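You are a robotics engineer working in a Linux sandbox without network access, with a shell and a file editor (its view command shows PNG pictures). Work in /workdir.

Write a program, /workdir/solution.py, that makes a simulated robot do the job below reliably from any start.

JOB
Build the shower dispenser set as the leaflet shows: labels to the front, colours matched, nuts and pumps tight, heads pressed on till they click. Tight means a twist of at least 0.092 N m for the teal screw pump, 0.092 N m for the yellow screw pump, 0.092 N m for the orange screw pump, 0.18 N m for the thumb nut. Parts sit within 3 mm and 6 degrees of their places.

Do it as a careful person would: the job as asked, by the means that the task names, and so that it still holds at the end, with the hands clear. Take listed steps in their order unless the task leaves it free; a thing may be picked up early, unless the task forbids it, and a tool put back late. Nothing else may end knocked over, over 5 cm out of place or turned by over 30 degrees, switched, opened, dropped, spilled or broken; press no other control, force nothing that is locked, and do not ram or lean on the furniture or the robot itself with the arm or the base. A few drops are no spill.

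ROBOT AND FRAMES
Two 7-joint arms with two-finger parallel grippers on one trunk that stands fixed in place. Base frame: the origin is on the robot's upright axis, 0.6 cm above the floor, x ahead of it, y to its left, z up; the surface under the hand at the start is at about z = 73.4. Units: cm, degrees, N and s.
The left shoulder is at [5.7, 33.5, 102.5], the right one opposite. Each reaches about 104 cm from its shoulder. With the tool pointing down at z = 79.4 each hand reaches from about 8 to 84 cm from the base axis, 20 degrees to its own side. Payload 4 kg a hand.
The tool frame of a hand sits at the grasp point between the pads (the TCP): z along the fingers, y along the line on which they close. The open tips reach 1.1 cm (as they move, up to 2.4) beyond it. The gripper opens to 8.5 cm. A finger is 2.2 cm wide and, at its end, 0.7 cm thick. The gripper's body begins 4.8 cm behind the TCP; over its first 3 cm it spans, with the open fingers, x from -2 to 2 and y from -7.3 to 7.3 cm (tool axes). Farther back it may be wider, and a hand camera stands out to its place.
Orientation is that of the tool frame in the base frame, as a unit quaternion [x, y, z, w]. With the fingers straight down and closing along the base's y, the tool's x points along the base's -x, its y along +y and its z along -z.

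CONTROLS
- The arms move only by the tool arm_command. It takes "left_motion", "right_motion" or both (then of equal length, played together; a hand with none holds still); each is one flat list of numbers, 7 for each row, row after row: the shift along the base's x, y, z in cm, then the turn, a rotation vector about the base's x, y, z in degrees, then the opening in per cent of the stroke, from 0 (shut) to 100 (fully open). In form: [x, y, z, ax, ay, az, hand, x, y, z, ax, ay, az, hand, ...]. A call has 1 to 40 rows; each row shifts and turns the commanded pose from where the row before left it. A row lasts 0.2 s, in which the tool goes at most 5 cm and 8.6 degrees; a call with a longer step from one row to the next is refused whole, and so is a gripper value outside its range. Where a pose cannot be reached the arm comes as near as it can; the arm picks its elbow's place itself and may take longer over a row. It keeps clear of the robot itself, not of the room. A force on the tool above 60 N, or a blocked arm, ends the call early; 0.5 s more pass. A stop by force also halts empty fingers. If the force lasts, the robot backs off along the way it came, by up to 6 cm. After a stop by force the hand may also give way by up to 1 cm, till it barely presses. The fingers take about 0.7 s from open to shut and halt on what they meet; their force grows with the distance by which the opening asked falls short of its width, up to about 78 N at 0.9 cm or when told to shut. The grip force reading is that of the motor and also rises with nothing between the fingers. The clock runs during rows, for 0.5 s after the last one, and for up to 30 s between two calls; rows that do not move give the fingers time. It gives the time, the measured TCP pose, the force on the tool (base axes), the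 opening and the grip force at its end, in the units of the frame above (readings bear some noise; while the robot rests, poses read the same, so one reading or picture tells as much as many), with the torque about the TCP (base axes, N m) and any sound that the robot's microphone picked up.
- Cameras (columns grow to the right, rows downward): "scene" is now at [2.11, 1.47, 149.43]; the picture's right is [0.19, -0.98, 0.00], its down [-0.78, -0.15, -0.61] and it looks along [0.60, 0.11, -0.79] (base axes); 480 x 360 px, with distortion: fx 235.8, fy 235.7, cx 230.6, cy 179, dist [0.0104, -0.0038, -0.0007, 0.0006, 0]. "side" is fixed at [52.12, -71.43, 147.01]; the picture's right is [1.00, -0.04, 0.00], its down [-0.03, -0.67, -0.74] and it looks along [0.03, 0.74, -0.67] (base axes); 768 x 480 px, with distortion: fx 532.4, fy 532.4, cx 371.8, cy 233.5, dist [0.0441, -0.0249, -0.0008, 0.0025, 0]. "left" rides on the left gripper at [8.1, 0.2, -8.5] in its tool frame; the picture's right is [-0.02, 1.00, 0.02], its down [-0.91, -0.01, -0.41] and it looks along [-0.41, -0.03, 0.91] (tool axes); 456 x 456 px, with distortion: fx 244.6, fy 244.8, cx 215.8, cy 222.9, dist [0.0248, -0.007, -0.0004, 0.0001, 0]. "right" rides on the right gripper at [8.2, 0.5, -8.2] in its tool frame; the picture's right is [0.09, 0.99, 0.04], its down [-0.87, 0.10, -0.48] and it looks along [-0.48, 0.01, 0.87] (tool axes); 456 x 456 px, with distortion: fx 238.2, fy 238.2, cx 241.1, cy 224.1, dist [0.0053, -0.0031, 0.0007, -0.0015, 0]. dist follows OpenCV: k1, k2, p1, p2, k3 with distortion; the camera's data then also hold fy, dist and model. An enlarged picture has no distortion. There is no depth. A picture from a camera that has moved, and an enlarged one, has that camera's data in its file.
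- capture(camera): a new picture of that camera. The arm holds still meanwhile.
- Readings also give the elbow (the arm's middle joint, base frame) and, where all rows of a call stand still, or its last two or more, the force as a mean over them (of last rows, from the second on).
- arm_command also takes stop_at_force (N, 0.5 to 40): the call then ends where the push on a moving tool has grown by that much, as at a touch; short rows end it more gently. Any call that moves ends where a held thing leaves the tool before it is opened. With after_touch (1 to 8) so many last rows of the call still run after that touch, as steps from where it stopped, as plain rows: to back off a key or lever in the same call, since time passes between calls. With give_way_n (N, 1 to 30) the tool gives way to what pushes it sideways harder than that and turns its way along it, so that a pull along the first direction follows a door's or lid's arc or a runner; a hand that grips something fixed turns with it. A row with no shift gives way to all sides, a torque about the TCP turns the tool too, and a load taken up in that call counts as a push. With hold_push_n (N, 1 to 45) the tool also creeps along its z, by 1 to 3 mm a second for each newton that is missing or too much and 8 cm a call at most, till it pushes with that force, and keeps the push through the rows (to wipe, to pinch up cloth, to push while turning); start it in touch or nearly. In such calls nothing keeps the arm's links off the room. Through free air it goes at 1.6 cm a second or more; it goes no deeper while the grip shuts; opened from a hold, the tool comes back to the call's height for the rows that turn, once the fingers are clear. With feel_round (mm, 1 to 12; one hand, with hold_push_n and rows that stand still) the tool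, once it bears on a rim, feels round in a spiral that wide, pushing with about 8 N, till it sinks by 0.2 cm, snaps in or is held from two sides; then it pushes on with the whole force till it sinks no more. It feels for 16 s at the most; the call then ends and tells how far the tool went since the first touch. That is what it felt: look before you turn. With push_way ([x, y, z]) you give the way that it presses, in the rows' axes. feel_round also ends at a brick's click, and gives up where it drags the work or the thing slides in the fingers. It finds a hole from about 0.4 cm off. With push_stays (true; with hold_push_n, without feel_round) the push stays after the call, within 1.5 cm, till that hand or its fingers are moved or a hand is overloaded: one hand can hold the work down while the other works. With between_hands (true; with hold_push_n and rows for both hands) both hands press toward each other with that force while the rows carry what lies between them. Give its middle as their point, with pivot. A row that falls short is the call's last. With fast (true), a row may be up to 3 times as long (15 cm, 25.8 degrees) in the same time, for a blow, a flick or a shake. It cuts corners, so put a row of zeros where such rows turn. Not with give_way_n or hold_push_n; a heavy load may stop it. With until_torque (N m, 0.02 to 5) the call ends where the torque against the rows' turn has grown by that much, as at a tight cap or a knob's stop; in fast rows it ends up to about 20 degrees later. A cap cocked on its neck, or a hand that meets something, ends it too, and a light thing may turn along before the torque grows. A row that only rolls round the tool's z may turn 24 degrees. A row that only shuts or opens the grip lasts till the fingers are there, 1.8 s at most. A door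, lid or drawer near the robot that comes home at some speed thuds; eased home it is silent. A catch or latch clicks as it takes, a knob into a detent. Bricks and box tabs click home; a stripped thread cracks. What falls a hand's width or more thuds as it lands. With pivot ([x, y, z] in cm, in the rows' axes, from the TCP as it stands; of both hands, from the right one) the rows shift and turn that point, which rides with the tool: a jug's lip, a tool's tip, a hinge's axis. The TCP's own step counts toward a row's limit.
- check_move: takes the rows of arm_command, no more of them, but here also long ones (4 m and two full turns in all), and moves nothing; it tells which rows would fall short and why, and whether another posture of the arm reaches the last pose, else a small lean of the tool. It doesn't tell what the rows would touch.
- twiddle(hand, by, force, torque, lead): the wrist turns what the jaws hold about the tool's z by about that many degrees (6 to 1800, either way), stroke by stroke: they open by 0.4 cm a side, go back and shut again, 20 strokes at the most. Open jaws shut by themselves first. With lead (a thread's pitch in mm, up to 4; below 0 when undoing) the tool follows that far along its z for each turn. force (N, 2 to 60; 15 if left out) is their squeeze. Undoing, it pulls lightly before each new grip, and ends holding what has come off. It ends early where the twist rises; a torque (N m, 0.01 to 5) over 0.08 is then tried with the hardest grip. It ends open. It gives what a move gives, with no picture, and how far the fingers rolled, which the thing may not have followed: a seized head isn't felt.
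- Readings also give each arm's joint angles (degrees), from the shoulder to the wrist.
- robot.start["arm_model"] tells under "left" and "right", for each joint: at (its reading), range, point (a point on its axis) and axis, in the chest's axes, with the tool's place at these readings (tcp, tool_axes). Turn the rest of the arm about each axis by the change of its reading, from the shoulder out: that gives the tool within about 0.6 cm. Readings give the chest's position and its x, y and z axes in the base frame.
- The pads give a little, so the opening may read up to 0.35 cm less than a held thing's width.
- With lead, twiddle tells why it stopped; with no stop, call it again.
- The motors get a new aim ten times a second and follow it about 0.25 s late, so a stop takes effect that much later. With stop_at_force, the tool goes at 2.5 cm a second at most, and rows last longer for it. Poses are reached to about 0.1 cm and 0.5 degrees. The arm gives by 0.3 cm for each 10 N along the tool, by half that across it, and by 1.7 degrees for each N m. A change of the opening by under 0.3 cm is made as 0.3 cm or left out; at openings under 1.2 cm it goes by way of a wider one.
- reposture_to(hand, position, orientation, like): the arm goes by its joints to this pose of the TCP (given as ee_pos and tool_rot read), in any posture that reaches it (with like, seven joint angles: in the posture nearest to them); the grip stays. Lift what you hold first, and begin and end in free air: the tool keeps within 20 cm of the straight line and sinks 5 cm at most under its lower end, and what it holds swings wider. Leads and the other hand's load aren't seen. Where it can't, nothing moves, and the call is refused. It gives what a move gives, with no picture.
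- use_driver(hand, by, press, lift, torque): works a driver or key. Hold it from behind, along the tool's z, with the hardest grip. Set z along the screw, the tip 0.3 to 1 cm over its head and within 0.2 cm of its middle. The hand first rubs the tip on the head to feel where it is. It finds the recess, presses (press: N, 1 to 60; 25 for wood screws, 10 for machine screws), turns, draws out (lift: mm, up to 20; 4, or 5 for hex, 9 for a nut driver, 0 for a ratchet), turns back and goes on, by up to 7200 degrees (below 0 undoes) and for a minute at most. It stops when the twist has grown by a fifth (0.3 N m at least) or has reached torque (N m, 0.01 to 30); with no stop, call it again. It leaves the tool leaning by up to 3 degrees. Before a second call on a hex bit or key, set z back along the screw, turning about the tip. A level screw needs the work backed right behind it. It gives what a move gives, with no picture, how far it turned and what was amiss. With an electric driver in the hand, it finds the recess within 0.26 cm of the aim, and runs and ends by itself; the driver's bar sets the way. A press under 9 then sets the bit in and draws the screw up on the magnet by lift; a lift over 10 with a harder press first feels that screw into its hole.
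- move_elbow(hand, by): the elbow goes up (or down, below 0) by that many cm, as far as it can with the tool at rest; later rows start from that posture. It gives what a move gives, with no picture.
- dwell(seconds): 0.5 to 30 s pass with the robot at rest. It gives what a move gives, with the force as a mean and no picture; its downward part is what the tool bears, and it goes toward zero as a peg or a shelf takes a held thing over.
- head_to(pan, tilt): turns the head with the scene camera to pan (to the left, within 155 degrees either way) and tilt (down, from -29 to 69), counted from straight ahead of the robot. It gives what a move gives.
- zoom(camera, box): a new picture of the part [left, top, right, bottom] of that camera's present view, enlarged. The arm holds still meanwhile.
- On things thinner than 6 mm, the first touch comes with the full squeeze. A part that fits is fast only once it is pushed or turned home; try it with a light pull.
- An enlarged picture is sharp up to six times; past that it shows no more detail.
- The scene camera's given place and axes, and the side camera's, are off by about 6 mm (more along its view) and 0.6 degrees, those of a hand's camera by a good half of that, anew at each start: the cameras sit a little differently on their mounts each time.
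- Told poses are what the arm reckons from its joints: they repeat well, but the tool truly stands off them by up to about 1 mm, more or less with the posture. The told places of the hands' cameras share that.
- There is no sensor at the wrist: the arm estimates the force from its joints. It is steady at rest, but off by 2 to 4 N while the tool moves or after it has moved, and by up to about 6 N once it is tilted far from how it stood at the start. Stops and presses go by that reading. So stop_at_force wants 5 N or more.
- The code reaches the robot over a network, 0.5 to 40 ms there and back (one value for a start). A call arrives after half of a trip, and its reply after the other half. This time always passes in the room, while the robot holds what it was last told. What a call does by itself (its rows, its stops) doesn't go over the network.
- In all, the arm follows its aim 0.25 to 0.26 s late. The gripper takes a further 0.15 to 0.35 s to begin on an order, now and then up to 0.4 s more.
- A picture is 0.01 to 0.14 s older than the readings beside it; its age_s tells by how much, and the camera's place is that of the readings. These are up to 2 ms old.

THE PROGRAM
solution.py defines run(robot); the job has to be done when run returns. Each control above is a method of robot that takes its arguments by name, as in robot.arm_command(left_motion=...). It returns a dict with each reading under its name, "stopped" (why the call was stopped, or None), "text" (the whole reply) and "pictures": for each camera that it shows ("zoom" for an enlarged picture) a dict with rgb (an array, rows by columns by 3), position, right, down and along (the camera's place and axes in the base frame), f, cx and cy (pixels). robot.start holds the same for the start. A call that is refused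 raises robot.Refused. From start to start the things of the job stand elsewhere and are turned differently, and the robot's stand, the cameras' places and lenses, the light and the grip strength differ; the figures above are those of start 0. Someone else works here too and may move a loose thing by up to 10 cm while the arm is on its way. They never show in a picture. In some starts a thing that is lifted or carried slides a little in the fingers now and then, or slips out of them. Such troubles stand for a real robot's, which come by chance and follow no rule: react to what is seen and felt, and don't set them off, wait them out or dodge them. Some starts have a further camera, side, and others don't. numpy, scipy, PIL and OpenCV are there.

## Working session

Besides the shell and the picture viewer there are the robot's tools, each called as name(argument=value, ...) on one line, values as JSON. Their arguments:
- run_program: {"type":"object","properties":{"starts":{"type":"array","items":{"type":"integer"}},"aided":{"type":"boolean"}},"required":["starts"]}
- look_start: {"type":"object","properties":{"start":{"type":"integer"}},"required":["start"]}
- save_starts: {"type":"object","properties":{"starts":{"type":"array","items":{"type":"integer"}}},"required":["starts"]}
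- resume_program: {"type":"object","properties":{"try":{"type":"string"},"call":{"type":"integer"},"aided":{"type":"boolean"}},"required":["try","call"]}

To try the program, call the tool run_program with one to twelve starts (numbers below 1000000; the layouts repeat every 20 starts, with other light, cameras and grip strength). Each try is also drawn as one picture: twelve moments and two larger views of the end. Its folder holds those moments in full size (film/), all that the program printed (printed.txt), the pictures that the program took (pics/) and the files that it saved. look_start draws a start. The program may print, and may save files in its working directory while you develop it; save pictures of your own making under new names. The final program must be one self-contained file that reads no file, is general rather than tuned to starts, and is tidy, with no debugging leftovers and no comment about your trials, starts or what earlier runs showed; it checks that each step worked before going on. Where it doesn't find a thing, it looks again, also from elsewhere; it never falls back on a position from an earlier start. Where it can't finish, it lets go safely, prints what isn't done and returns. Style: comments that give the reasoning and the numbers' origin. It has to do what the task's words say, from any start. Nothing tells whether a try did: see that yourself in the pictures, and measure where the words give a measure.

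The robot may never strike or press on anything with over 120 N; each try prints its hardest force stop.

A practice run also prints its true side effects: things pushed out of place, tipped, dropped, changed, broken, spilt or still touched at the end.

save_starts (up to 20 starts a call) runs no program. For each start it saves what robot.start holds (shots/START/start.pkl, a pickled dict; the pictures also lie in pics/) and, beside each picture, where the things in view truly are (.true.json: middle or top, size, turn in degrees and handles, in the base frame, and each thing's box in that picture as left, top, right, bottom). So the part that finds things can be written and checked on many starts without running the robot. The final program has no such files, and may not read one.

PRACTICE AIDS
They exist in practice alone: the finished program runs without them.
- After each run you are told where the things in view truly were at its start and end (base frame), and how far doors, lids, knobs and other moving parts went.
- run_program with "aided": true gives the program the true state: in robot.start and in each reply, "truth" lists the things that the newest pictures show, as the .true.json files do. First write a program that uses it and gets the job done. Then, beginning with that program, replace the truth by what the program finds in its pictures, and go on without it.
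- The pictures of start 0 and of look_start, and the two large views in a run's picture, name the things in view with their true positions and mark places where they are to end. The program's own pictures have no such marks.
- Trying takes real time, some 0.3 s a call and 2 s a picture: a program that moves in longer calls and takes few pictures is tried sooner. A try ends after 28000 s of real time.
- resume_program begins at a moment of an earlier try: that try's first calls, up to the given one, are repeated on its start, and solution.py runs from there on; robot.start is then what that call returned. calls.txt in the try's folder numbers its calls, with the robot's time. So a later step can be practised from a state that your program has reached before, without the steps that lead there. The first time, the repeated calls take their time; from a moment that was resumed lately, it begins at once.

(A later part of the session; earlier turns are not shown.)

```bash
cd /workdir; cat src/g_look.py
```

```text
# ---------------------------------------------------------------- looking about

COLOURS = ("teal", "yellow", "orange")
AREA = ((20, 105), (-55, 80))       # in x and y: all of the table ahead that an arm can come near


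def sliding(kind, pose, shift, degrees, sink=0.0):
    """The doubt about a thing at rest: it can only have slid and turned, but the bar may lie askew on its rest."""
    askew, turns = kind is BAR, bool(kind.period or upset(pose))
    return [shift, shift, max(sink, 0.3 * askew), 3 * askew, 3 * askew, degrees * turns, 0]


def oddness(kind, pose):
    """What to take off the score of a fit in this pose.

    A flat part's plain underside fits the outline of an upright one too, so it has to fit clearly better.
    A pump cannot stand on its stem.
    """
    if kind.lies is FLIPS:
        return 0.04 * upset(pose)
    return float(kind is PUMP and upset(pose) == 2)


def plainest(kind, pose):
    """Of the poses in which the thing looks the same, the one that is nearest to one of its lies."""
    if kind in (NUT, BAR) and pose.tilt > 90:
        pose = pose @ Pose(R=turn((180, 0, 0)))
    spins = range(0, 360 if upset(pose) == 1 else 1, kind.period or 1)
    return max((pose @ upright((0, 0, 0), spin) for spin in spins), key=lambda spun: spun.R[2, 1])


class Lookout:
    """Moves the cameras about and keeps the bench up to date."""

    def __init__(self, robot):
        self.link = Link(robot)
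        self.arms = [Arm(self.link, side) for side in ("left", "right")]

        def coloured(name, kind):
            return [Thing(f"{colour} {name}", kind, colour) for colour in COLOURS]

        # Big things come first: what they explain in a picture can't be mistaken for a small thing.
        things = [Thing("leaflet", LEAFLET, "white"), Thing("carton", CARTON, "purple"), *coloured("flask", FLASK),
                  Thing("rack", RACK, "wood"), *coloured("pump", PUMP), Thing("bamboo grid", GRID, "wood"),
                  Thing("drip dish", DISH, "white"), Thing("lock bar", BAR, "grey"), *coloured("head", HEAD),
                  Thing("first thumb nut", NUT, "brass"), Thing("second thumb nut", NUT, "brass"),
                  Thing("rest", REST, "wood")]
        self.things = {thing.name: thing for thing in things}
        self.bench = Bench(self.arms, things)
        self.doubtful = set()       # things that need a close look before they are touched
        self.order = None           # the colours from left to right
        self.pad_views = {}
        self.pans = [10, -5, 25]    # of the head: the next is taken when the stand is not seen at the first

    def cruise(self, arm, pose):
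        """Go to the pose by a free way; gently, with a load."""
        if arm.load is None and arm.wound_up:
            arm.unwind(self.bench.table + 37)       # it may sink by 5 cm, and the leaflet is 28 cm high
        arm.move(*self.bench.route(arm, pose), step=ROW_CM if arm.load is None else 2.0)

    def park(self, arm):
        if norm(arm.pose.p - arm.rest.p) > 2:
            self.cruise(arm, arm.rest)

    def park_both(self):
        try:
            for arm in self.arms:
                self.park(arm)
        except Setback:     # the second may be in the way of the first
            for arm in reversed(self.arms):
                self.park(arm)

    def travel(self, arm, pose):
        """Go to the pose with the other arm out of the way."""
        self.park(self.bench.other(arm))
        self.cruise(arm, pose)

    def calibrate(self, arm):
        """Find where the hand's camera really sits, from how it sees the finger pads."""
        arm.grip(STROKE)
        # The pads are dark: they stand out best over the table, but something dark may lie behind them.
        for pose in (arm.pose, arm.rest, tool_pose((45, 40 * arm.sign, 104), 90 * arm.sign)):
            if norm(pose.p - arm.pose.p) > 1:
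                self.travel(arm, pose)
            width = arm.width
            round_pad = lattice((-1.7, 1.7), (-0.7, 1.3), (-4.3, 0.5)) + [0, width / 2, tip_reach(width)]
            views = [arm.photo(arm.pose(round_pad * [1, side, 1])) for side in (-1, 1)]
            views = [view.within(view.tool) for view in views]
            pads, share = align(Body(pads_shape(width), Pose()), views, [0.8] * 6 + [0])
            if share > 0.65:
                self.pad_views[arm] = views
                return arm.correct_camera(pads.pose.inv(), views)
        raise Setback(f"the {arm.side} camera does not see its fingers")

    def view_of(self, arm, body, points=None):
        """A picture of the hand's camera, with all that may hide the body in it."""
        view = arm.photo(points)
        view.screens = [*self.bench.bodies(body), Body(hand_shape(view.width), view.tool)]
        if arm.load is not None and body is not arm.load:
            view.screens.append(arm.load.at(view.tool @ arm.load.pose))
        return view

    def tell_colours(self, views):
        """Work out the paints of views from one camera, against the table as they show it."""
        x, y, width, depth = cv2.boundingRect(self.bench.top)
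        spots = lattice(range(x, x + width), range(y, y + depth), [self.bench.table])
        spots = spots[self.bench.inside_top(spots) > -3]
        if sum(view.shows(spots).sum() for view in views) < 20:
            across = range(8, min(views[0].rgb.shape[:2]), 16)
            spots = views[0].on_level(list(itertools.product(across, across)), self.bench.table)
        table_rgb = median_colour(views, spots)
        for view in views:
            view.paints = Paints(view.rgb, table_rgb)

    def viewpoints(self, point, offsets, arms=None):
        """Pairs of an arm and a clear tool pose from which its camera sees the point, so many cm to the side."""
        height = self.bench.table + HEADROOM + TIPS
        for offset, arm, yaw in itertools.product(offsets, arms or self.arms, range(0, 360, 20)):
            pose = tool_pose(point + (arm.mount.p[0] - offset) * heading(yaw), yaw).at_height(height)
            if arm.can_reach(pose) and self.bench.clearance([pose], STROKE)[0] > 3:
                yield arm, pose

    def go_round(self, point, offsets, side, arms=None, body=None):
        """Take a hand's camera to three viewpoints far apart, one of them near `side`; yields the arm at each.

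        If a body is given, nothing else is to hide it from there.
        """
        options = list(self.viewpoints(point, offsets, arms)) or list(self.viewpoints(point, (22, 28), arms))
        if not options:
            raise Setback("neither arm can come near enough to look")
        if body is not None:
            core = body(body.shape.core)
            seen = [self.bench.in_sight(core, pose(arm.mount.p), body).mean() for arm, pose in options]
            options = [option for option, share in zip(options, seen) if share >= 0.8 * max(seen)]
        arm = max(self.arms, key=lambda arm: sum(other is arm for other, _ in options))
        poses = [pose for other, pose in options if other is arm]
        eyes = np.array([pose(arm.mount.p) for pose in poses])
        chosen = [np.argmin(norm(eyes - side))]
        for _ in range(2):
            chosen.append(np.argmax(np.min([norm(eyes - eyes[k]) for k in chosen], 0)))
        for k in sorted(chosen, key=lambda k: arm.roll(poses[k]), reverse=bool(arm.roll_now > 180)):
            self.travel(arm, poses[k])
            if arm.opening < STROKE:
                arm.grip(STROKE)
            yield arm

    def overview(self):
        """The whole table from the head, put together from six enlarged pictures."""
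        self.park_both()
        self.link.call("head_to", pan=self.pans[0], tilt=52)
        size = np.array(self.link.robot.start["pictures"]["scene"]["rgb"].shape[1::-1]) - 1.0
        pictures = [enlarge(self.link, "scene", size * (x, y), 0.17 * size)
                    for y in (0.335, 0.665) for x in (0.171, 0.5, 0.829)]
        view = mosaic([View(picture, told_pose(picture)) for picture in pictures])
        mostly_bare = lattice(range(45, 80, 2), range(-25, 50, 2), [self.bench.table])
        view.paints = Paints(view.rgb, median_colour([view], mostly_bare))
        return view

    def locate(self, thing, body, span, views, doubt, area=AREA, perch=0.0):
        """Fits of the body, with their scores, at the few places where it is likeliest to be."""
        feet = functools.partial(self.bench.feet, area, perch, but=thing.body)
        guesses = likeliest(level_guesses(body, span, thing.paint, views, feet), 15 // len(views), thing.kind.period)
        return [rated(body.at(pose), views, doubt, thing.paint) for pose in guesses]

    def locate_lying(self, thing, views, fallen, area=AREA):
        """The same for a loose thing, either as it is laid out or in all the ways in which it may have fallen."""
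        kind, fits = thing.kind, []
        size = 1.0 if kind is CARTON else self.bench.stand.size
        for lie in ((0, 0, 0),) * (kind is not PUMP or not fallen) + kind.lies * fallen:
            body = Body(kind.shape, Pose(R=turn(lie)), size)
            doubt = sliding(kind, body.pose, 1.3, 12, 0.2 * (len(views) > 1))
            fits += self.locate(thing, body, 360 if upset(body.pose) == 1 else kind.period, views, doubt,
                                area, None if fallen and kind is not CARTON else size * kind.perch)
        return [(body, score - oddness(kind, body.pose)) for body, score in fits]

    def measure_stand(self):
        """Fit the stand from close by with both hands' cameras, and those to it. Returns the views.

        That also gives the table's height and the size of the whole set.
        """
        stand = self.bench.stand
        by_arm = {arm: [self.view_of(arm, stand, stand.around(1.5)) for offsets in ((17, 12), (2, 6))
                        for _ in self.go_round(stand.pose.p, offsets, stand([0, -20, 30]), [arm])]
                  for arm in self.arms if any(self.viewpoints(stand.pose.p, [6], [arm]))}
        views = sum(by_arm.values(), [])
        # The head's camera is 0.6 cm and 0.6 degrees off, and the table's height up to 1 cm.
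        stand, share = align(stand, views, [1.8, 1.8, 1.3, 0, 0, 4, 0.06]) if views else (stand, 0)
        if share < 0.3:
            raise Setback("the stand is not where the head's camera saw it")
        self.bench.stand, corrections = adjust_cameras(stand, [(self.pad_views[arm], by_arm[arm]) for arm in by_arm])
        self.bench.table = self.bench.stand.pose.p[2]
        for arm, correction in zip(by_arm, corrections):
            arm.correct_camera(correction, self.pad_views[arm] + by_arm[arm])
        return views

    def refit_stand(self, views):
        stand, share = align(self.bench.stand, views, [1.8, 1.8, 0, 0, 0, 10, 0])
        if share < 0.3:
            raise Setback("the stand has moved")
        self.bench.stand = stand

    def survey(self):
        """Find the stand and every loose thing, or see that they are still where they were."""
        bench, leaflet, view = self.bench, self.things["leaflet"], self.overview()
        first = self.order is None
        if first:
            # The leaflet's board rises at 59 degrees and faces the robot, give or take 60 degrees.
            # It has to be known before the hands go near: nothing else stands as high as they travel.
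            board = Body(LEAFLET.shape, upright(bench.table * UP, -150) @ Pose(R=turn((59, 0, 0))), 1.07)
            leaflet.body, _ = best_of(self.locate(leaflet, board, 120, [view], [3, 3, 0, 0, 0, 8, 0.09]))
            bench.stand = Body(STAND.shape, Pose(bench.table * UP), 1.02)
        doubt = [1.5, 1.5, 0, 0, 0, 8, 0.08]
        stand, score = rated(bench.stand, [view], doubt, "black")
        if first or score < 0.35:
            elsewhere = self.locate(Thing("stand", STAND, "black"), bench.stand, 360, [view], doubt)
            stand, score = best_of([(stand, score), *elsewhere])
        if score < 0.2 or leaflet.body is None:
            self.pans.append(self.pans.pop(0))
            raise Setback("the stand or the leaflet is not in sight")
        if first:
            bench.stand = stand
            close_views = self.measure_stand()
        else:
            bench.stand = bench.stand.at(stand.pose)
            self.refit_stand([self.view_of(arm, bench.stand, bench.stand.around(1.5))
                              for arm in self.go_round(stand.pose.p, (17, 10, 2), np.zeros(3))])
        # The stand is now known well enough to correct the place of the head's camera by it.
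        seen, _ = align(bench.stand, [view], [2.5, 2.5, 1.5, 0, 0, 2, 0])
        view.pose = bench.stand.pose @ seen.pose.inv() @ view.pose
        leaflet.body, _ = align(leaflet.body.put_on(bench.table), [view], [3, 3, 0, 0, 0, 3, 0.04])
        self.take_stock(view, [thing for thing in bench.things if thing.kind not in (LEAFLET, REST)], first)
        if first:
            if bar := self.things["lock bar"].body:
                rest = Body(REST.shape, upright(bar.pose.p, bar.pose.yaw).at_height(bench.table))
                rest, _ = rated(rest, [view.behind(bench.bodies())], [1, 1, 0, 0, 0, 32, 0.07], "wood")
                self.things["rest"].body = rest
            laid_out = [body for body in bench.bodies(self.things["carton"].body) if body is not leaflet.body]
            bench.top = cv2.convexHull(np.vstack([body.corners[:, :2] for body in laid_out]).astype(np.float32))
            self.read_order(view.behind(bench.bodies(leaflet.body)), close_views)

    def take_stock(self, view, things, first):
        """Keep the things that the view shows where they were, and search it for the others."""
        for thing in things:
            if thing.body is not None:
                body, score = rated(thing.body, [view.behind(self.bench.bodies(thing.body))],
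                                    sliding(thing.kind, thing.body.pose, 0.7, 4), thing.paint)
                thing.body = body if score > 0.4 else None
        for thing in things:
            if thing.body is None:
                views, least = [view.behind(self.bench.bodies())], 0.2 if thing in self.doubtful else 0.3
                body, score = best_of(self.locate_lying(thing, views, False))
                if not first or score < 0.5 or thing.kind is CARTON:
                    self.doubtful.add(thing)
                    body, score = best_of([(body, score + 0.05), *self.locate_lying(thing, views, True)])
                thing.body = body if score > least else None

    def read_order(self, overview, stand_views):
        """The colours' order, from the leaflet's view from above, its fourth step, and the pockets' strips."""
        stand = self.bench.stand
        self.tell_colours(stand_views)
        # Where the board shows each flask in those two drawings, and where each pocket has its strip.
        printed = [[(6.15 + 3.35 * k, 5.8, 0), (13.2 + 1.47 * k, 21.9 - 0.3 * k, 0)] for k in range(3)]
        strips = [stand(lattice(x + np.linspace(-2, 2, 9), [ROW_Y - 2.65], [2.9])) for x in (-PITCH, 0, PITCH)]

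        def evidence(k, colour):
            return (painted(overview, colour, self.things["leaflet"].body(printed[k])).sum()
                    + max(painted(view.behind([stand]), colour, strips[k]).mean() for view in stand_views))

        self.order = max(itertools.permutations(COLOURS), key=lambda order: sum(map(evidence, range(3), order)))

    def refit_neighbours(self, part, views, place):
        """See exactly where the things near a place are: the fingers may have to pass close by them."""
        for thing in self.bench.things:
            if thing is not part and thing.body is not None and thing.body.distance(place[None])[0] < 8:
                own = [view.behind([screen for screen in view.screens if screen is not thing.body]) for view in views]
                body, score = rated(thing.body, own, sliding(thing.kind, thing.body.pose, 0.8, 3), thing.paint)
                if score > 0.2:
                    thing.body.pose = body.pose

    def recognise(self, part, views, region, seat):
        """The part's body as it lies in these views of a region, in any way and on any thing, and its score."""
        bench, kind = self.bench, part.kind
        area, seated = list(zip(region.min(0)[:2], region.max(0)[:2])), Body(kind.shape, seat, bench.stand.size)
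        fits = self.locate_lying(part, views, True, area)
        if kind.perch:
            fits += self.locate_lying(part, views, False, area)
        # In case it doesn't lie flat, it is also tried in any turn, where its paint is.
        axes = [*(np.arange(low, high, 0.5) for low, high in area), bench.table + np.arange(0.5, 16, 0.5)]
        cells = np.stack(np.meshgrid(*axes), -1)
        free = bench.room(cells.reshape(-1, 3), part.body).reshape(cells.shape[:3]) > 0.6
        middles = painted_spots(part.paint, views, cells, free)
        if fits and all(norm(best_of(fits)[0].middle - middle) > 1 for middle in middles):
            middles.append(best_of(fits)[0].middle)
        loose = [rated(seated.at(pose), views, [1, 1, 1, 15, 15, 15, 0], part.paint) for middle in middles
                 for pose in likeliest(tumbled_guesses(seated, kind.lies, part.paint, views, middle), 5, kind.period)]
        loose += [rated(body, views, [0.3, 0.3, 0.5, 20, 20, 20, 0], part.paint)      # it may lean on something
                  for body, _ in (best_of(fits), best_of(loose)) if body is not None]
        if loose and kind in (DISH, GRID, FLASK, BAR):      # these have much the same outline either way up: try both
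            body, height = best_of(fits + loose)[0], max(high[2] for _, high in kind.shape.boxes)
            for _ in range(4):
                body = shaken(body.at(body.pose @ Pose(body.size * height * UP, turn((0, 180, 0)))), views)
                loose.append(scored(body, views, part.paint))
        # A free fit always finds a few more edges than one that has to lie flat.
        fits += [(body, score - 0.06 - oddness(kind, body.pose)) for body, score in loose]
        if all(low < at < high for at, (low, high) in zip(seat.p, area)):
            fits.append(rated(seated, views, [0.4, 0.4, 1, 6, 6, 6, 0], part.paint))

        def rests(body):
            """Whether it lies on something, rather than in it or in the air."""
            edges = body.shape.samples
            gaps = np.minimum(bench.room(body(edges[:, :3]), part.body), body(edges[:, :3])[:, 2] - bench.table)
            # The models of the rack and of the seats have no holes.
            sunk = gaps.min() < -0.5 and kind is not PUMP and norm(body.pose.p - seat.p) > 2
            return not sunk and (gaps - abs(edges[:, 9])).min() < 0.5 + kind.perch

        return best_of(fit for fit in fits if rests(fit[0]))

    def inspect(self, part, region, seat, least):
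        """Look at a region from three sides. Returns the part's body there, or None if it scores too low."""
        place = np.r_[region.mean(0)[:2], self.bench.table]
        if not any(self.viewpoints(place, [22])):
            return None
        views = [self.view_of(arm, part.body, region)
                 for arm in self.go_round(place, (16, 11, 6), np.zeros(3), body=part.body)]
        self.tell_colours(views)
        self.refit_neighbours(part, views, region.mean(0))
        body, score = self.recognise(part, views, region, seat)
        if score <= least:
            return None
        return body.at(plainest(part.kind, body.pose)).put_on(max(body.foot, self.bench.table))

    def find(self, part, last_seen, seat):
        """Make sure how the part lies: look where it is believed to be, where it was last, then all over the table.

        A hand's camera takes in a square of 26 cm at a time; what it finds there is confirmed in enlarged pictures.
        """
        x, y, width, depth = cv2.boundingRect(self.bench.top)
        spots = lattice(range(x + 6, x + width + 6, 22), range(y, y + depth + 11, 22), [self.bench.table])
        last_seen = np.r_[last_seen[:2], self.bench.table]
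        for spot in (None, last_seen, *spots[np.argsort(norm(spots - last_seen))]):
            if spot is not None:
                part.body = self.inspect(part, spot + lattice((-13, 13), (-13, 13), [0]), seat, 0.2)
            if part.body is not None:
                part.body = self.inspect(part, part.body.around(3), seat, 0.33)
            if part.body is not None:
                self.doubtful.discard(part)
                return
        raise Setback("it is nowhere to be seen")

    def faces_shown(self, flask, eye, shows):
        """For the front of a flask and the faces on from it: points on a label's upper half, points just above it,
        and how well they show.
        """
        for k in range(4):
            face = flask.at(flask.pose @ upright((0, 0, 0), 90 * k))
            on, above = (face(lattice(np.linspace(-1.1, 1.1, 5), [-2.21], heights))
                         for heights in (np.linspace(5.6, 7.2, 5), (7.9, 8.2)))
            facing = face.pose.R[:, 1] @ unit(on.mean(0) - eye)
            on, above = on[shows(on)], above[shows(above)]
            # The gloss hides the colour at flat angles.
            yield on, above, facing * (facing > 0.22 and len(on) >= 10 and len(above) >= 3)

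    def label_votes(self, part, view):
        """For each face of a flask: above 0 if the view shows the white label on it, below 0 if the flask's colour."""
        self.tell_colours([view])

        def paleness(on, above):
            there, own = (view.paints.tint(view.project(points)) for points in (on, above))
            # A bare face has over 0.8 of the tint that it has higher up, a label under 0.6.
            return np.clip((0.7 * own - there) @ own / 0.015, -1, 1)

        return np.array([facing and facing * paleness(on, above)
                         for on, above, facing in self.faces_shown(part.body, view.pose.p, view.shows)])

    def read_label(self, part):
        """Look round a flask till its label's face is known, and make that its front. Returns whether that worked."""
        votes, options = np.zeros(4), list(self.viewpoints(part.body.pose.p, (12, 19, 26)))

        def gain(option):
            """How well a viewpoint shows the faces that are still in question; a near one is a little better."""
            arm, pose = option
            eye = pose(arm.mount.p)
            faces = self.faces_shown(part.body, eye, lambda points: self.bench.in_sight(points, eye, part.body))
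            shown = np.minimum([facing for _, _, facing in faces], 0.4)
            return shown @ (votes > -0.15) * (1 - norm(pose.p - arm.pose.p) / 600)

        for _ in range(4):
            if not options or gain(best := max(options, key=gain)) == 0:
                break
            options.remove(best)
            arm, pose = best
            self.travel(arm, pose)
            arm.grip(STROKE)
            votes += self.label_votes(part, self.look(arm, part, 1.5, 10))
            # Either the label is seen, or three bare faces are.
            if votes.max() > 0.15 or (np.sort(votes)[2] < -0.15 and votes.max() >= 0):
                part.body = part.body.at(part.body.pose @ upright((0, 0, 0), 90 * votes.argmax()))
                return True
        return False

    def look(self, arm, part, shift, degrees, sink=0.0):
        """See that the part is about where it was, and where exactly."""
        region = part.body.around(shift)
        if part.kind is PUMP and not upset(part.body.pose):
            region[:, 2] = np.maximum(region[:, 2], part.body.pose.p[2])      # its tube is out of sight
        view = self.view_of(arm, part.body, region)
        body, share = align(part.body, [view], sliding(part.kind, part.body.pose, shift, degrees, sink))
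        part.body = body if share > 0.38 else None
        if part.body is None:
            raise Setback("it is no longer where it was")
        return view
```

```bash
cd /workdir; cat src/h_job.py
```

```text
# ---------------------------------------------------------------- the job

NIP = 14        # degrees at the end of a stroke that are kept for trying whether a screw part is tight


class Job(Lookout):
    """Takes the parts and builds them in."""

    def __init__(self, robot):
        super().__init__(robot)
        self.last_seen = self.arms[0].pose.p        # where the search for a lost part begins

    def pick(self, part, grasp):
        """Take up the part, looking at it from high up and again just over it: it may have been moved meanwhile."""
        bench, arm = self.bench, grasp.arm
        hold, part.tried = part.body.pose.inv() @ grasp.tool, (*part.tried, grasp.tool)
        self.travel(arm, bench.cruising(arm, grasp.tool))
        if arm.opening < STROKE:
            arm.grip(STROKE)
        self.look(arm, part, 2.0, 12)
        tool = part.body.pose @ hold
        over = part.body.corners[:, 2].max() + 0.4 - lowest_tip(tool, grasp.width)
        arm.move(arm.drawn_in(tool.raised(over + 0.5)))
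        self.look(arm, part, 0.5, 3)
        tool = bench.off_floor(part.body.pose @ hold, grasp.width, part.body)
        arm.grip(grasp.width + grasp.spare)
        arm.settle(arm.drawn_in(tool.raised(over)), 0.1)
        # The force reading drifts while the arm moves, so a first stop may be a false one.
        if not (arm.feel_to(tool, 0.5) or arm.feel_to(tool, 0.2)):
            if arm.pose.p[2] - tool.p[2] > 0.35:        # nearer than that, the tips have only touched the table
                raise Setback("a finger met something on the way down")
            tool = tool.at_height(arm.pose.p[2] + 0.1)
        arm.settle(tool, 0.06)
        # They close in two steps, because fingers that shut on nothing would reach down into the table.
        for opening in (grasp.width - 0.6, 0):
            arm.grip(opening)
            if abs(arm.width - grasp.width) > min(0.3, 0.7 * grasp.width):      # the pads give by about that much
                raise Setback("the fingers did not close on it squarely")
        arm.load, arm.source, part.body = part.body.at(arm.pose.inv() @ part.body.pose), part.body.pose, None
        if not arm.feel_to(arm.pose.raised(part.kind.lift_at(arm.source)), 0.5, 15):
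            self.let_go(arm, part)
            raise Setback("it did not come up")

    def see_load(self, arm, kind):
        """See how the part sits in the fingers now. Returns whether it was seen."""
        # The fit is made in a frame between the pads, with y along the closing line and z along the part's axis.
        frame = Pose([0, 0, 1.5], turn([0, bearing(arm.load.pose.R[[2, 0], 2]), 0]))
        view = self.view_of(arm, arm.load, arm.pose(arm.load.around(0.8)))
        views, load = [view.within(view.tool @ frame)], arm.load.at(frame.inv() @ arm.load.pose)
        # Flat sides lie square on the pads, but what is held by a round neck or body can spin.
        spin = 20 if kind in (HEAD, FLASK) and arm.width < 3 else 2 * bool(kind.period)
        still, share = align(load, views, [0.2, 0.2, 0.05, 1, 2, spin, 0], np.zeros(3))
        # It can slide two ways between the pads, and pitch. One picture tells that poorly, so it has to be evident.
        slid, slid_share = best_of(align(still, views, [far, 0.1, far, 1, 16 * far, spin, 0], np.zeros(3))
                                   for far in (0.5, 1.3))
        if max(share, slid_share) > 0.3:
            arm.load = load.at(frame @ (slid if slid_share > share + 0.05 else still).pose)
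        return max(share, slid_share) > 0.3

    def see_stand(self, arm, kind, seat):
        """See exactly where the stand is from the hand that is about to put something into it.

        The parts in it have some play; an enlarged view of the seat makes the one that matters count the most.
        """
        stand, radius = self.bench.stand, abs(kind.shape.corners[:, 0]).max() + 1.5
        near_seat = stand(seat.p + lattice((-radius, radius), (-radius, radius), (-1.5, 1.5)))
        views = [self.view_of(arm, stand), self.view_of(arm, stand, near_seat)]
        still, share = align(stand, views, [0.3, 0.3, 0, 0, 0, 0, 0])
        moved, moved_share = align(stand, views, [2, 2, 0, 0, 0, 8, 0], stand(seat.p))
        if max(share, moved_share) < 0.3:
            raise Setback("the stand has moved")
        self.bench.stand = moved if moved_share > share + 0.06 else still

    def seat_pose(self, seat):
        """A seat, which is given in the stand's model, in the base frame."""
        stand = self.bench.stand
        return Pose(stand(seat.p), stand.pose.R @ seat.R)

    def let_go(self, arm, part, by=0.9):
        """Open by a little only, since other parts are close; but past 1.2 cm, under which the jaws overshoot."""
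        part.body, arm.load = arm.load.at(arm.pose @ arm.load.pose), None
        arm.grip(max(arm.width + by, 1.3))

    def withdraw(self, arm, body):
        """Lift the open fingers clear of the body."""
        rise = body.corners[:, 2].max() + 1.2 - lowest_tip(arm.pose, arm.width)
        arm.feel_to(arm.drawn_in(arm.pose.raised(rise)), 0.5, 15)

    def set_down(self, arm, part, place):
        """Put the load down on the table, in this pose."""
        def aim():
            return self.bench.off_floor(place @ arm.load.pose.inv(), arm.width, arm.load.at(place))

        lift = part.kind.lift_at(place)
        self.travel(arm, aim().raised(lift + 1))
        self.see_load(arm, part.kind)
        arm.move(aim().raised(lift - 0.5), step=1)
        arm.settle(aim().raised(lift - 0.5))
        arm.feel_to(aim().raised(0.05), 0.15, 8)
        self.let_go(arm, part, 1.5)
        self.withdraw(arm, part.body)
        part.body = part.body.at(place)

    def put_back(self, arm, part):
        """Set the load down where it came from or, if that has failed, at the easiest free place."""
        bench, (place, arm.source) = self.bench, (arm.source, None)

        def is_clear(pose):
            return bench.room(pose(arm.load(arm.load.shape.samples[:, :3]))).min() > 0.3

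        # It has to come straight up out of whatever it is in; if it doesn't, it is left there.
        rise = next(by for by in itertools.count() if is_clear(arm.pose.raised(by)))
        if rise:
            arm.feel_to(arm.pose.raised(rise + 0.5), 0.5, 20)
        if not is_clear(arm.pose):
            return self.let_go(arm, part)
        if place is None:
            places = bench.free_places(part, arm.load.at(arm.pose @ arm.load.pose), int(part.kind is PUMP))
            place = min(places, key=lambda place: strain(arm, place @ arm.load.pose.inv(), 3))
        self.set_down(arm, part, place)

    def fetch(self, part, seats):
        """Take up the part so that it can go into one of the seats, setting it down on the way if need be."""
        bench, kind = self.bench, part.kind
        for _ in range(6):
            level, goals = upset(part.body.pose) * (kind is not PUMP), [self.seat_pose(seat) for seat in seats]
            if level or (kind is FLASK and not self.read_label(part)):
                grasp = bench.plan_move(part, bench.free_places(part, part.body, max(level - 1, 0)), False)
            else:
                grasp = bench.plan_move(part, goals, True)
            self.pick(part, grasp)
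            if grasp.goal in goals:
                return grasp.arm, seats[goals.index(grasp.goal)]
            self.set_down(grasp.arm, part, grasp.goal)
        raise Setback("it does not come to lie so that it can be put in")

    def aim(self, arm, seat):
        """The tool pose that has the load in its seat."""
        return self.seat_pose(seat) @ arm.load.pose.inv()

    def insert(self, arm, part, seat):
        """Carry the load to its seat, put it in and let go."""
        kind, above = part.kind, seat.raised(part.kind.entry + 0.4)
        self.travel(arm, self.aim(arm, above).raised(1.1))
        for _ in range(3):
            if not self.see_load(arm, kind):
                raise Setback("it has shifted too far in the fingers")
            self.see_stand(arm, kind, seat)
            arm.move(self.aim(arm, above), step=1)
            arm.settle(self.aim(arm, above))
            if self.press_on(arm, seat) if kind is HEAD else self.lower(arm, kind, seat.raised(kind.drop)):
                proud = (arm.pose.p[2] - self.aim(arm, seat).p[2]) * bool(kind.lead)
                self.let_go(arm, part, 0.5 if kind is GRID else 0.9)
                part.body, part.fast = part.body.at(self.seat_pose(seat).raised(proud)), kind is HEAD
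                return
            arm.feel_to(arm.pose.at_height(self.aim(arm, above).p[2] + 1.1), 0.5, 20)
        raise Setback("it does not go in")

    def lower(self, arm, kind, seat):
        """Feel the part down into its seat; on a rim, try a little to each side. Returns whether it is in."""
        # A pump's thin tube has plenty of room in the neck; only the last 1.6 cm have to be true.
        if kind is PUMP and arm.feel_to(self.aim(arm, seat).raised(1.8), 0.5):
            arm.settle(self.aim(arm, seat).raised(1.8))
        # The seats leave about 0.1 cm of play, and the aim is good to about as much.
        nudges = [Pose()] * 2 + [Pose(0.13 * heading(angle)) for angle in (0, 180, 120, 300, 240, 60)]
        if kind is BAR:     # with one end on its stud, the other may miss by twice that
            nudges += [upright((0, 0, 0), yaw) for yaw in (0.5, -0.5, 1, -1)]
        for k, nudge in enumerate(nudges):
            if k == 1:
                self.see_load(arm, kind)
            aim = self.aim(arm, seat @ nudge)
            if k > 1:
                arm.settle(aim.at_height(arm.pose.p[2] + 0.2))
            # A screw part is set right down on its thread; a pump's may begin up to a lead higher.
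            arm.feel_to(aim.raised(-0.3 if kind.lead else 0.03), 0.12, 9 if k else 6)
            if arm.pose.p[2] - aim.p[2] < (0.6 if kind is PUMP else 0.25):
                return True
        return False

    def press_on(self, arm, seat):
        """Press a head onto its stem. Returns whether it clicked."""
        arm.feel_to(self.aim(arm, seat), 0.1, 5)
        # Once it has clicked it turns only with the pump, so its spout has to point the right way first.
        self.see_load(arm, HEAD)
        aim = self.aim(arm, seat)
        if angle_between(aim, arm.pose, 360) > 3 or norm((aim.p - arm.pose.p)[:2]) > 0.25:
            return False
        start, sent, clicked = arm.pose.p, np.zeros(3), False
        # A push fit takes up to 36 N, and the reading may be 6 N off. The arm gives by about 0.7 cm for each 10 N.
        while not clicked and arm.reading("contact_force")[2] < 44 and sent[2] > -6:
            shift = np.r_[aim.p[:2] - arm.pose.p[:2], -0.4]
            reply = arm.send([np.r_[shift, 0, 0, 0] / 2] * 2)
            sent, clicked = sent + shift, "snap" in reply.get("heard", "")
            if reply["stopped"]:
                return clicked
        arm.send([np.r_[arm.pose.p - start - sent, 0, 0, 0] / 5] * 5)       # ease off, so as not to spring on opening
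        return clicked

    def screw(self, part, seat, at_hand):
        """Turn the part home, while the other hand keeps the light stand from turning. Returns the arm that did it."""
        proud = max(0, part.body.pose.p[2] - seat.p[2])
        grasp, stroke, brace = self.bench.plan_screwing(part, proud, at_hand)
        arm, helper, part.tried = grasp.arm, brace.arm, (*part.tried, brace.way[-1])
        if arm is at_hand and min(arm.pose.tilt, grasp.tool.tilt) > 177:        # it only has to roll round the part
            arm.move(grasp.tool)
        else:
            if at_hand:
                self.withdraw(at_hand, part.body)
            self.travel(arm, arm.drawn_in(grasp.tool.at_height(part.body.corners[:, 2].max() + 3.2)))
            arm.grip(STROKE)
            believed = part.body.pose.p
            self.look(arm, part, 0.4, 0, max(0, proud - part.kind.drop))      # it may have sunk when it was let go
            grasp.tool = grasp.tool.moved(part.body.pose.p - believed)
            proud = max(0, part.body.pose.p[2] - seat.p[2])
            arm.grip(grasp.width + 1.2)
            arm.slip_to(grasp.tool)
        clear, beside, against = brace.way
        helper.grip(STROKE)
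        self.cruise(helper, clear)
        helper.slip_to(beside)
        helper.settle(against, 0.06)
        self.turn_home(part, grasp, stroke, proud)
        helper.move(beside, clear, step=1)
        self.park(helper)
        return arm

    def turn_home(self, part, grasp, stroke, proud):
        """Screw the part, which stands `proud` over its seat, down in strokes, till it is surely tight."""
        arm, lead, twists = grasp.arm, part.kind.lead * part.body.size, [0.0]
        lowest, home = grasp.tool.raised(-proud), part.body.pose.raised(-proud)
        axis = grasp.tool.inv()(part.body(part.kind.holds[0].point))
        tight = max(part.kind.tight, 0.14)      # less can't be told from a part that turns freely
        to_go = 360 * proud / lead + 1000       # the thread may need up to two turns to catch
        doubt = 0.15 + max(0, proud - part.kind.drop)       # of its height: within that it may be home at any moment
        while to_go > 0:
            arm.settle(lowest.raised(proud), 0.06, 2)
            went, far = 0.0, proud > lead * stroke / 360 + doubt
            if twists[-1] < tight:
                arm.grip(grasp.width - 0.35)        # about half the hardest grip is enough to run it down
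                if far:
                    went = -arm.swivel(axis, -stroke, -lead * stroke / 360)
                else:
                    went = self.wind(arm, axis, stroke - NIP, lead, proud)
                proud = max(0, proud - lead * went / 360)
                part.body, part.fast = part.body.at(home.raised(proud)), True
            if far or (proud and went > stroke - 2 * NIP):
                arm.grip(grasp.width + 0.8)
            else:
                twists.append(self.nip_up(arm, axis, grasp.width))
            # One measurement is good to 0.07 N m: it has to be three times that over the mark, or come twice.
            if twists[-1] > tight + 0.2 or min(twists[-2:]) > tight:
                return
            arm.swivel(axis, went)
            to_go -= went + NIP
        raise Setback("it does not get tight")

    def wind(self, arm, axis, angle, lead, proud):
        """Turn in short steps till the twist rises, following the thread by `proud` at most. Returns the angle.

        Between slipping pads the part would roll sideways and take the stand along. A stop by torque
        is no help: it turns the hand back a little, and so undoes the part.
        """
        went, twists = 0.0, [arm.twist] * 2
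        while went < angle - 4 and twists[-1] < np.median(twists[-6:-1]) + 0.2:
            step = min(16, angle - went)
            went -= arm.swivel(axis, -step, -lead * step / 360 * (lead * went / 360 < proud))
            twists.append(arm.twist)
        return went

    def nip_up(self, arm, axis, width):
        """With the hardest grip turn on in small steps, let go and turn back. Returns the highest twist taken."""
        def twist_after(angle):
            arm.swivel(axis, angle)
            return arm.twist

        arm.grip(0)
        wound, went = [arm.twist], 0
        # A tight part takes 0.2 N m more for each degree. Far more than is asked might strip the thread.
        while went < NIP and wound[-1] < 0.5:
            step = 2 if wound[-1] < 0.25 else 1
            wound.append(twist_after(-step))
            went += step
        held = abs(arm.width - width) < 0.35
        arm.grip(width + 0.8)
        if not held:
            raise Setback("it has slid out from between the pads")
        zero = np.mean([twist_after(went / 4 + wag) for wag in (1, -1, 1, -1)])
        # Each move puts the reading off anew, by 0.06 N m, so the highest of n is about 0.04 ln n too high.
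        return max(wound) - 0.04 * np.log(len(wound)) - zero

    def sits(self, part, place, slack=0.0):
        """Whether the part is in its seat, within the job's 0.3 cm and 6 degrees, or at most `slack` above it."""
        seat, pose = self.seat_pose(Pose(place)), part.body.pose
        off = pose.p - seat.p
        return (norm(off[:2]) < 0.3 and -0.3 < off[2] < 0.28 + slack
                and angle_between(seat, pose, part.kind.period) < 6)

    def check(self, arm, part, place):
        """Look at the part and the stand from two sides, or from three if in doubt."""
        bench, seat = self.bench, self.bench.stand.pose.inv() @ part.body.pose
        seat.p = np.array(place)
        arm.move(bench.cruising(arm, arm.pose))
        arm.grip(STROKE)
        options = [pose for _, pose in self.viewpoints(part.body.pose.p, (12, 7, 2), [arm])]
        front = bench.stand.pose.R[:, 1] * -0.4 * (part.kind is FLASK)
        doubt = [0.4, 0.4, 0.6, 3, 3, 25 if part.kind is HEAD else 4 * bool(part.kind.period), 0]
        wide, close = [], []

        def merit(pose):
            """A good viewpoint is well away from the earlier ones, in front of a label, and quick to reach."""
            eye = pose(arm.mount.p)
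            apart = min(12, *(norm(eye - view.pose.p) for view in close))
            return apart + front @ eye - abs(arm.roll(pose) - arm.roll_now) / 100

        for _ in range(3):
            wide.append(self.view_of(arm, bench.stand, bench.stand.around(0.5)))
            close.append(self.view_of(arm, part.body, part.body.around(1.0)))
            if len(close) > 1:
                self.refit_stand(wide)
                part.body, share = align(part.body.at(self.seat_pose(seat)), close, doubt)
                if part.kind is FLASK:
                    votes = sum(self.label_votes(part, view) for view in close)
                    if votes[0] < -0.2 or votes[1:].max() > max(0.2, votes[0]):
                        raise Setback("its label is not at the front")
                if share > 0.35 and self.sits(part, place):
                    return
            if len(close) < 3 and options:
                self.travel(arm, max(options, key=merit))
        raise Setback("it does not sit right")

    def install(self, part, place):
        """Do whatever is still needed for the part to sit at this place on the stand, and check it."""
        kind, arm = part.kind, None
        if part.body is None or part in self.doubtful:
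            self.find(part, self.last_seen, self.seat_pose(Pose(place)))
        self.last_seen = part.body.pose.p
        # Pulling at a part that is fast would lift the whole stand.
        part.fast = part.fast and norm(part.body.pose.p - self.bench.stand(place)) < 1.5
        in_place = part.fast or self.sits(part, place, (kind.drop + kind.lead) * bool(kind.lead))
        if in_place and kind is FLASK:
            in_place = self.read_label(part) and abs(wrap(part.body.pose.yaw - self.bench.stand.pose.yaw)) < 45
        if in_place:
            part.body = part.body.at(self.seat_pose(Pose(place)).at_height(part.body.pose.p[2]))
        else:
            period = 360 if kind is FLASK else kind.period or 30
            arm, seat = self.fetch(part, [upright(place, yaw) for yaw in range(0, 360, period)])
            self.insert(arm, part, seat)
        self.last_seen = part.body.pose.p
        if kind.lead:
            arm = self.screw(part, self.seat_pose(Pose(place)), arm)
        if arm:
            self.withdraw(arm, part.body)
        self.check(arm or next(self.go_round(part.body.pose.p, (7, 12), np.zeros(3))), part, place)
        stand = self.bench.stand
        self.bench.stand = Body(stand.shape.holding(kind.shape, np.array(place)), stand.pose, stand.size)
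        self.bench.things.remove(part)

    def steps(self):
        """The parts and their places on the stand, in the leaflet's order."""
        row = list(zip(self.order, (-PITCH, 0, PITCH)))
        return [("drip dish", (0, DISH_Y, PLATE)), ("bamboo grid", (0, DISH_Y, PLATE + DISH_FLOOR)),
                *((f"{colour} flask", (x, ROW_Y, PLATE)) for colour, x in row),
                ("lock bar", (0, ROW_Y, BAR_SEAT)),
                ("first thumb nut", (-POST_X, ROW_Y, BAR_SEAT + BAR_THICK)),
                ("second thumb nut", (POST_X, ROW_Y, BAR_SEAT + BAR_THICK)),
                *((f"{colour} pump", (x, ROW_Y, PUMP_SEAT)) for colour, x in row),
                *((f"{colour} head", (x, ROW_Y, HEAD_SEAT)) for colour, x in row)]

    def clear_hands(self, part):
        """Put back what is held, and lift the open fingers out of whatever they are at."""
        for arm in self.arms:
            if arm.load is not None:
                self.put_back(arm, part)
            if arm.opening < min(arm.width + 0.3, STROKE):
                arm.grip(max(arm.width + 0.8, 1.3))
            if arm.pose.p[2] < self.bench.table + HEADROOM:
                ends = [arm.drawn_in(arm.pose.raised(3)), arm.pose.backed(3)]
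                room = [self.bench.clearance(next(arm.legs([end], 0.7))[1:], arm.width).min() for end in ends]
                arm.feel_to(ends[np.argmax(room)], 0.5, 25)

    def persist(self, part, place):
        """Install the part; after a setback, take stock of the table and try again."""
        for attempt in range(8):
            try:
                if attempt:
                    self.clear_hands(part)
                    self.doubtful.add(part)
                    self.survey()
                return self.install(part, place)
            except Setback as setback:
                print(f"{part.name}: {setback}")
                if isinstance(setback, Slip):
                    self.last_seen = setback.place
        raise Setback(f"the {part.name} could not be fitted")

    def get_ready(self):
        """Calibrate the cameras and find everything."""
        for _ in range(4):
            try:
                for arm in self.arms:
                    self.calibrate(arm)
                return self.survey()
            except Setback as setback:
                print(setback)
        raise Setback("the things could not be made out")

    def unfitted(self):
        names = [name for name, _ in self.steps()] if self.order else self.things
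        return [thing for thing in map(self.things.get, names) if thing in self.bench.things and thing.kind.holds]

    def stand_back(self):
        """Put down what is still held, and take both hands away from the work."""
        for _ in range(3):
            try:
                self.clear_hands(next(iter(self.unfitted()), None))
                return self.park_both()
            except Setback as setback:
                print(setback)


def run(robot):
    job = Job(robot)
    try:
        job.get_ready()
        for name, place in job.steps():
            job.persist(job.things[name], place)
    except Exception as trouble:        # whatever it is, the hands must end safely
        print(f"Giving up: {trouble}")
    job.stand_back()
    left = [part.name for part in job.unfitted()]
    print("Not fitted: " + ", ".join(left) if left else "The set is built.")
```

```bash
cd /workdir; cat mk; ls dev* ; cat dev/x1* 2>/dev/null; cat dev/common* dev/helpers* 2>/dev/null | head -120; ls runs/036_start210/pics | head -80; cat runs/036_start210/calls.txt | head -50 | tr '\n' ';'; echo; head -70 runs/036_start209/calls.txt | tr '\n' ';'
```

```text
#!/bin/sh
cd /workdir; if [ -z "$1" ]; then cat src/*.py > solution.py; else cat src/*.py dev/common.py dev/aid.py dev/log.py dev/$1.py > solution.py; fi; python -c "import solution"
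aid.py
ba.py
base0.py
cap1.py
cap2.py
cap3.py
common.py
dims.py
log.py
x1.py
x2.py
x3.py
x4.py
x5.py
x6.py
x7.py
x8.py
xr.py
xs.py
def run(robot):
    quiet(); finish(Job(robot))

import pickle, time
def dumpv(v):
    return dict(rgb=v.rgb,f=v.f,cx=v.centre[0],cy=v.centre[1],p=v.pose.p,R=v.pose.R,tp=None if v.tool is None else v.tool.p,tR=None if v.tool is None else v.tool.R,w=v.width)
def loadv(d):
    return View(d,Pose(d['p'],d['R']),None if d['tp'] is None else Pose(d['tp'],d['tR']),d['w'])
def cube(c,r):
    return np.array(c)+np.array(list(itertools.product((-1,1),repeat=3)))*r
000_left.json
000_left.png
000_right.json
000_right.png
000_scene.json
000_scene.png
000_side.json
000_side.png
002_zoom.json
002_zoom.png
003_zoom.json
003_zoom.png
005_zoom.json
005_zoom.png
006_zoom.json
006_zoom.png
014_zoom.json
014_zoom.png
015_zoom.json
015_zoom.png
016_zoom.json
016_zoom.png
017_zoom.json
017_zoom.png
018_zoom.json
018_zoom.png
019_zoom.json
019_zoom.png
022_zoom.json
022_zoom.png
024_zoom.json
024_zoom.png
027_zoom.json
027_zoom.png
029_zoom.json
029_zoom.png
032_zoom.json
032_zoom.png
034_zoom.json
034_zoom.png
038_zoom.json
038_zoom.png
041_zoom.json
041_zoom.png
043_zoom.json
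043_zoom.png
045_zoom.json
045_zoom.png
048_zoom.json
048_zoom.png
050_zoom.json
050_zoom.png
1 1.2 s arm_command;2 1.2 s zoom;3 1.3 s zoom;4 2.2 s arm_command;5 2.2 s zoom;6 2.2 s zoom;7 3.1 s arm_command;8 8.7 s reposture_to;9 10.0 s arm_command;10 15.3 s arm_command;11 16.4 s head_to;12 16.4 s zoom;13 16.4 s zoom;14 16.4 s zoom;15 16.4 s zoom;16 16.4 s zoom;17 16.5 s zoom;18 30.8 s arm_command;19 30.8 s zoom;20 34.7 s arm_command;21 34.7 s zoom;22 37.7 s arm_command;23 37.7 s zoom;24 39.2 s arm_command;25 39.2 s zoom;26 44.5 s arm_command;27 44.5 s zoom;28 47.5 s arm_command;29 47.5 s zoom;30 52.8 s arm_command;31 56.7 s arm_command;32 56.7 s zoom;33 60.3 s arm_command;34 60.3 s zoom;35 63.2 s arm_command;36 63.2 s zoom;37 64.7 s arm_command;38 64.8 s zoom;39 70.5 s arm_command;40 70.5 s zoom;41 73.4 s arm_command;42 73.4 s zoom;
1 1.2 s arm_command;2 1.3 s zoom;3 1.3 s zoom;4 2.3 s arm_command;5 2.4 s zoom;6 2.4 s zoom;7 8.0 s arm_command;8 8.7 s arm_command;9 14.7 s reposture_to;10 16.0 s arm_command;11 17.3 s head_to;12 17.3 s zoom;13 17.4 s zoom;14 17.4 s zoom;15 17.4 s zoom;16 17.5 s zoom;17 17.5 s zoom;18 34.4 s arm_command;19 34.4 s zoom;20 38.0 s arm_command;21 38.0 s zoom;22 42.0 s arm_command;23 42.0 s zoom;24 43.5 s arm_command;25 43.6 s zoom;26 46.5 s arm_command;27 46.6 s zoom;28 50.1 s arm_command;29 50.1 s zoom;30 55.5 s arm_command;31 60.9 s arm_command;32 60.9 s zoom;33 64.8 s arm_command;34 64.9 s zoom;35 67.8 s arm_command;36 67.8 s zoom;37 69.8 s arm_command;38 69.9 s zoom;39 73.4 s arm_command;40 73.4 s zoom;41 76.8 s arm_command;42 76.8 s zoom;43 112.2 s arm_command;44 115.1 s arm_command;45 115.1 s zoom;46 117.0 s arm_command;47 117.0 s zoom;48 118.9 s arm_command;49 119.6 s arm_command;50 120.7 s arm_command;51 121.5 s arm_command;52 122.6 s arm_command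;53 123.3 s arm_command;54 124.9 s arm_command;55 130.2 s arm_command;56 130.3 s zoom;57 130.7 s zoom;58 130.8 s zoom;59 132.5 s arm_command;60 134.6 s arm_command;61 136.5 s arm_command;62 137.8 s arm_command;63 139.3 s arm_command;64 141.1 s arm_command;65 141.1 s zoom;66 141.2 s zoom;67 144.3 s arm_command;68 144.3 s zoom;69 144.4 s zoom;70 146.9 s arm_command;
```

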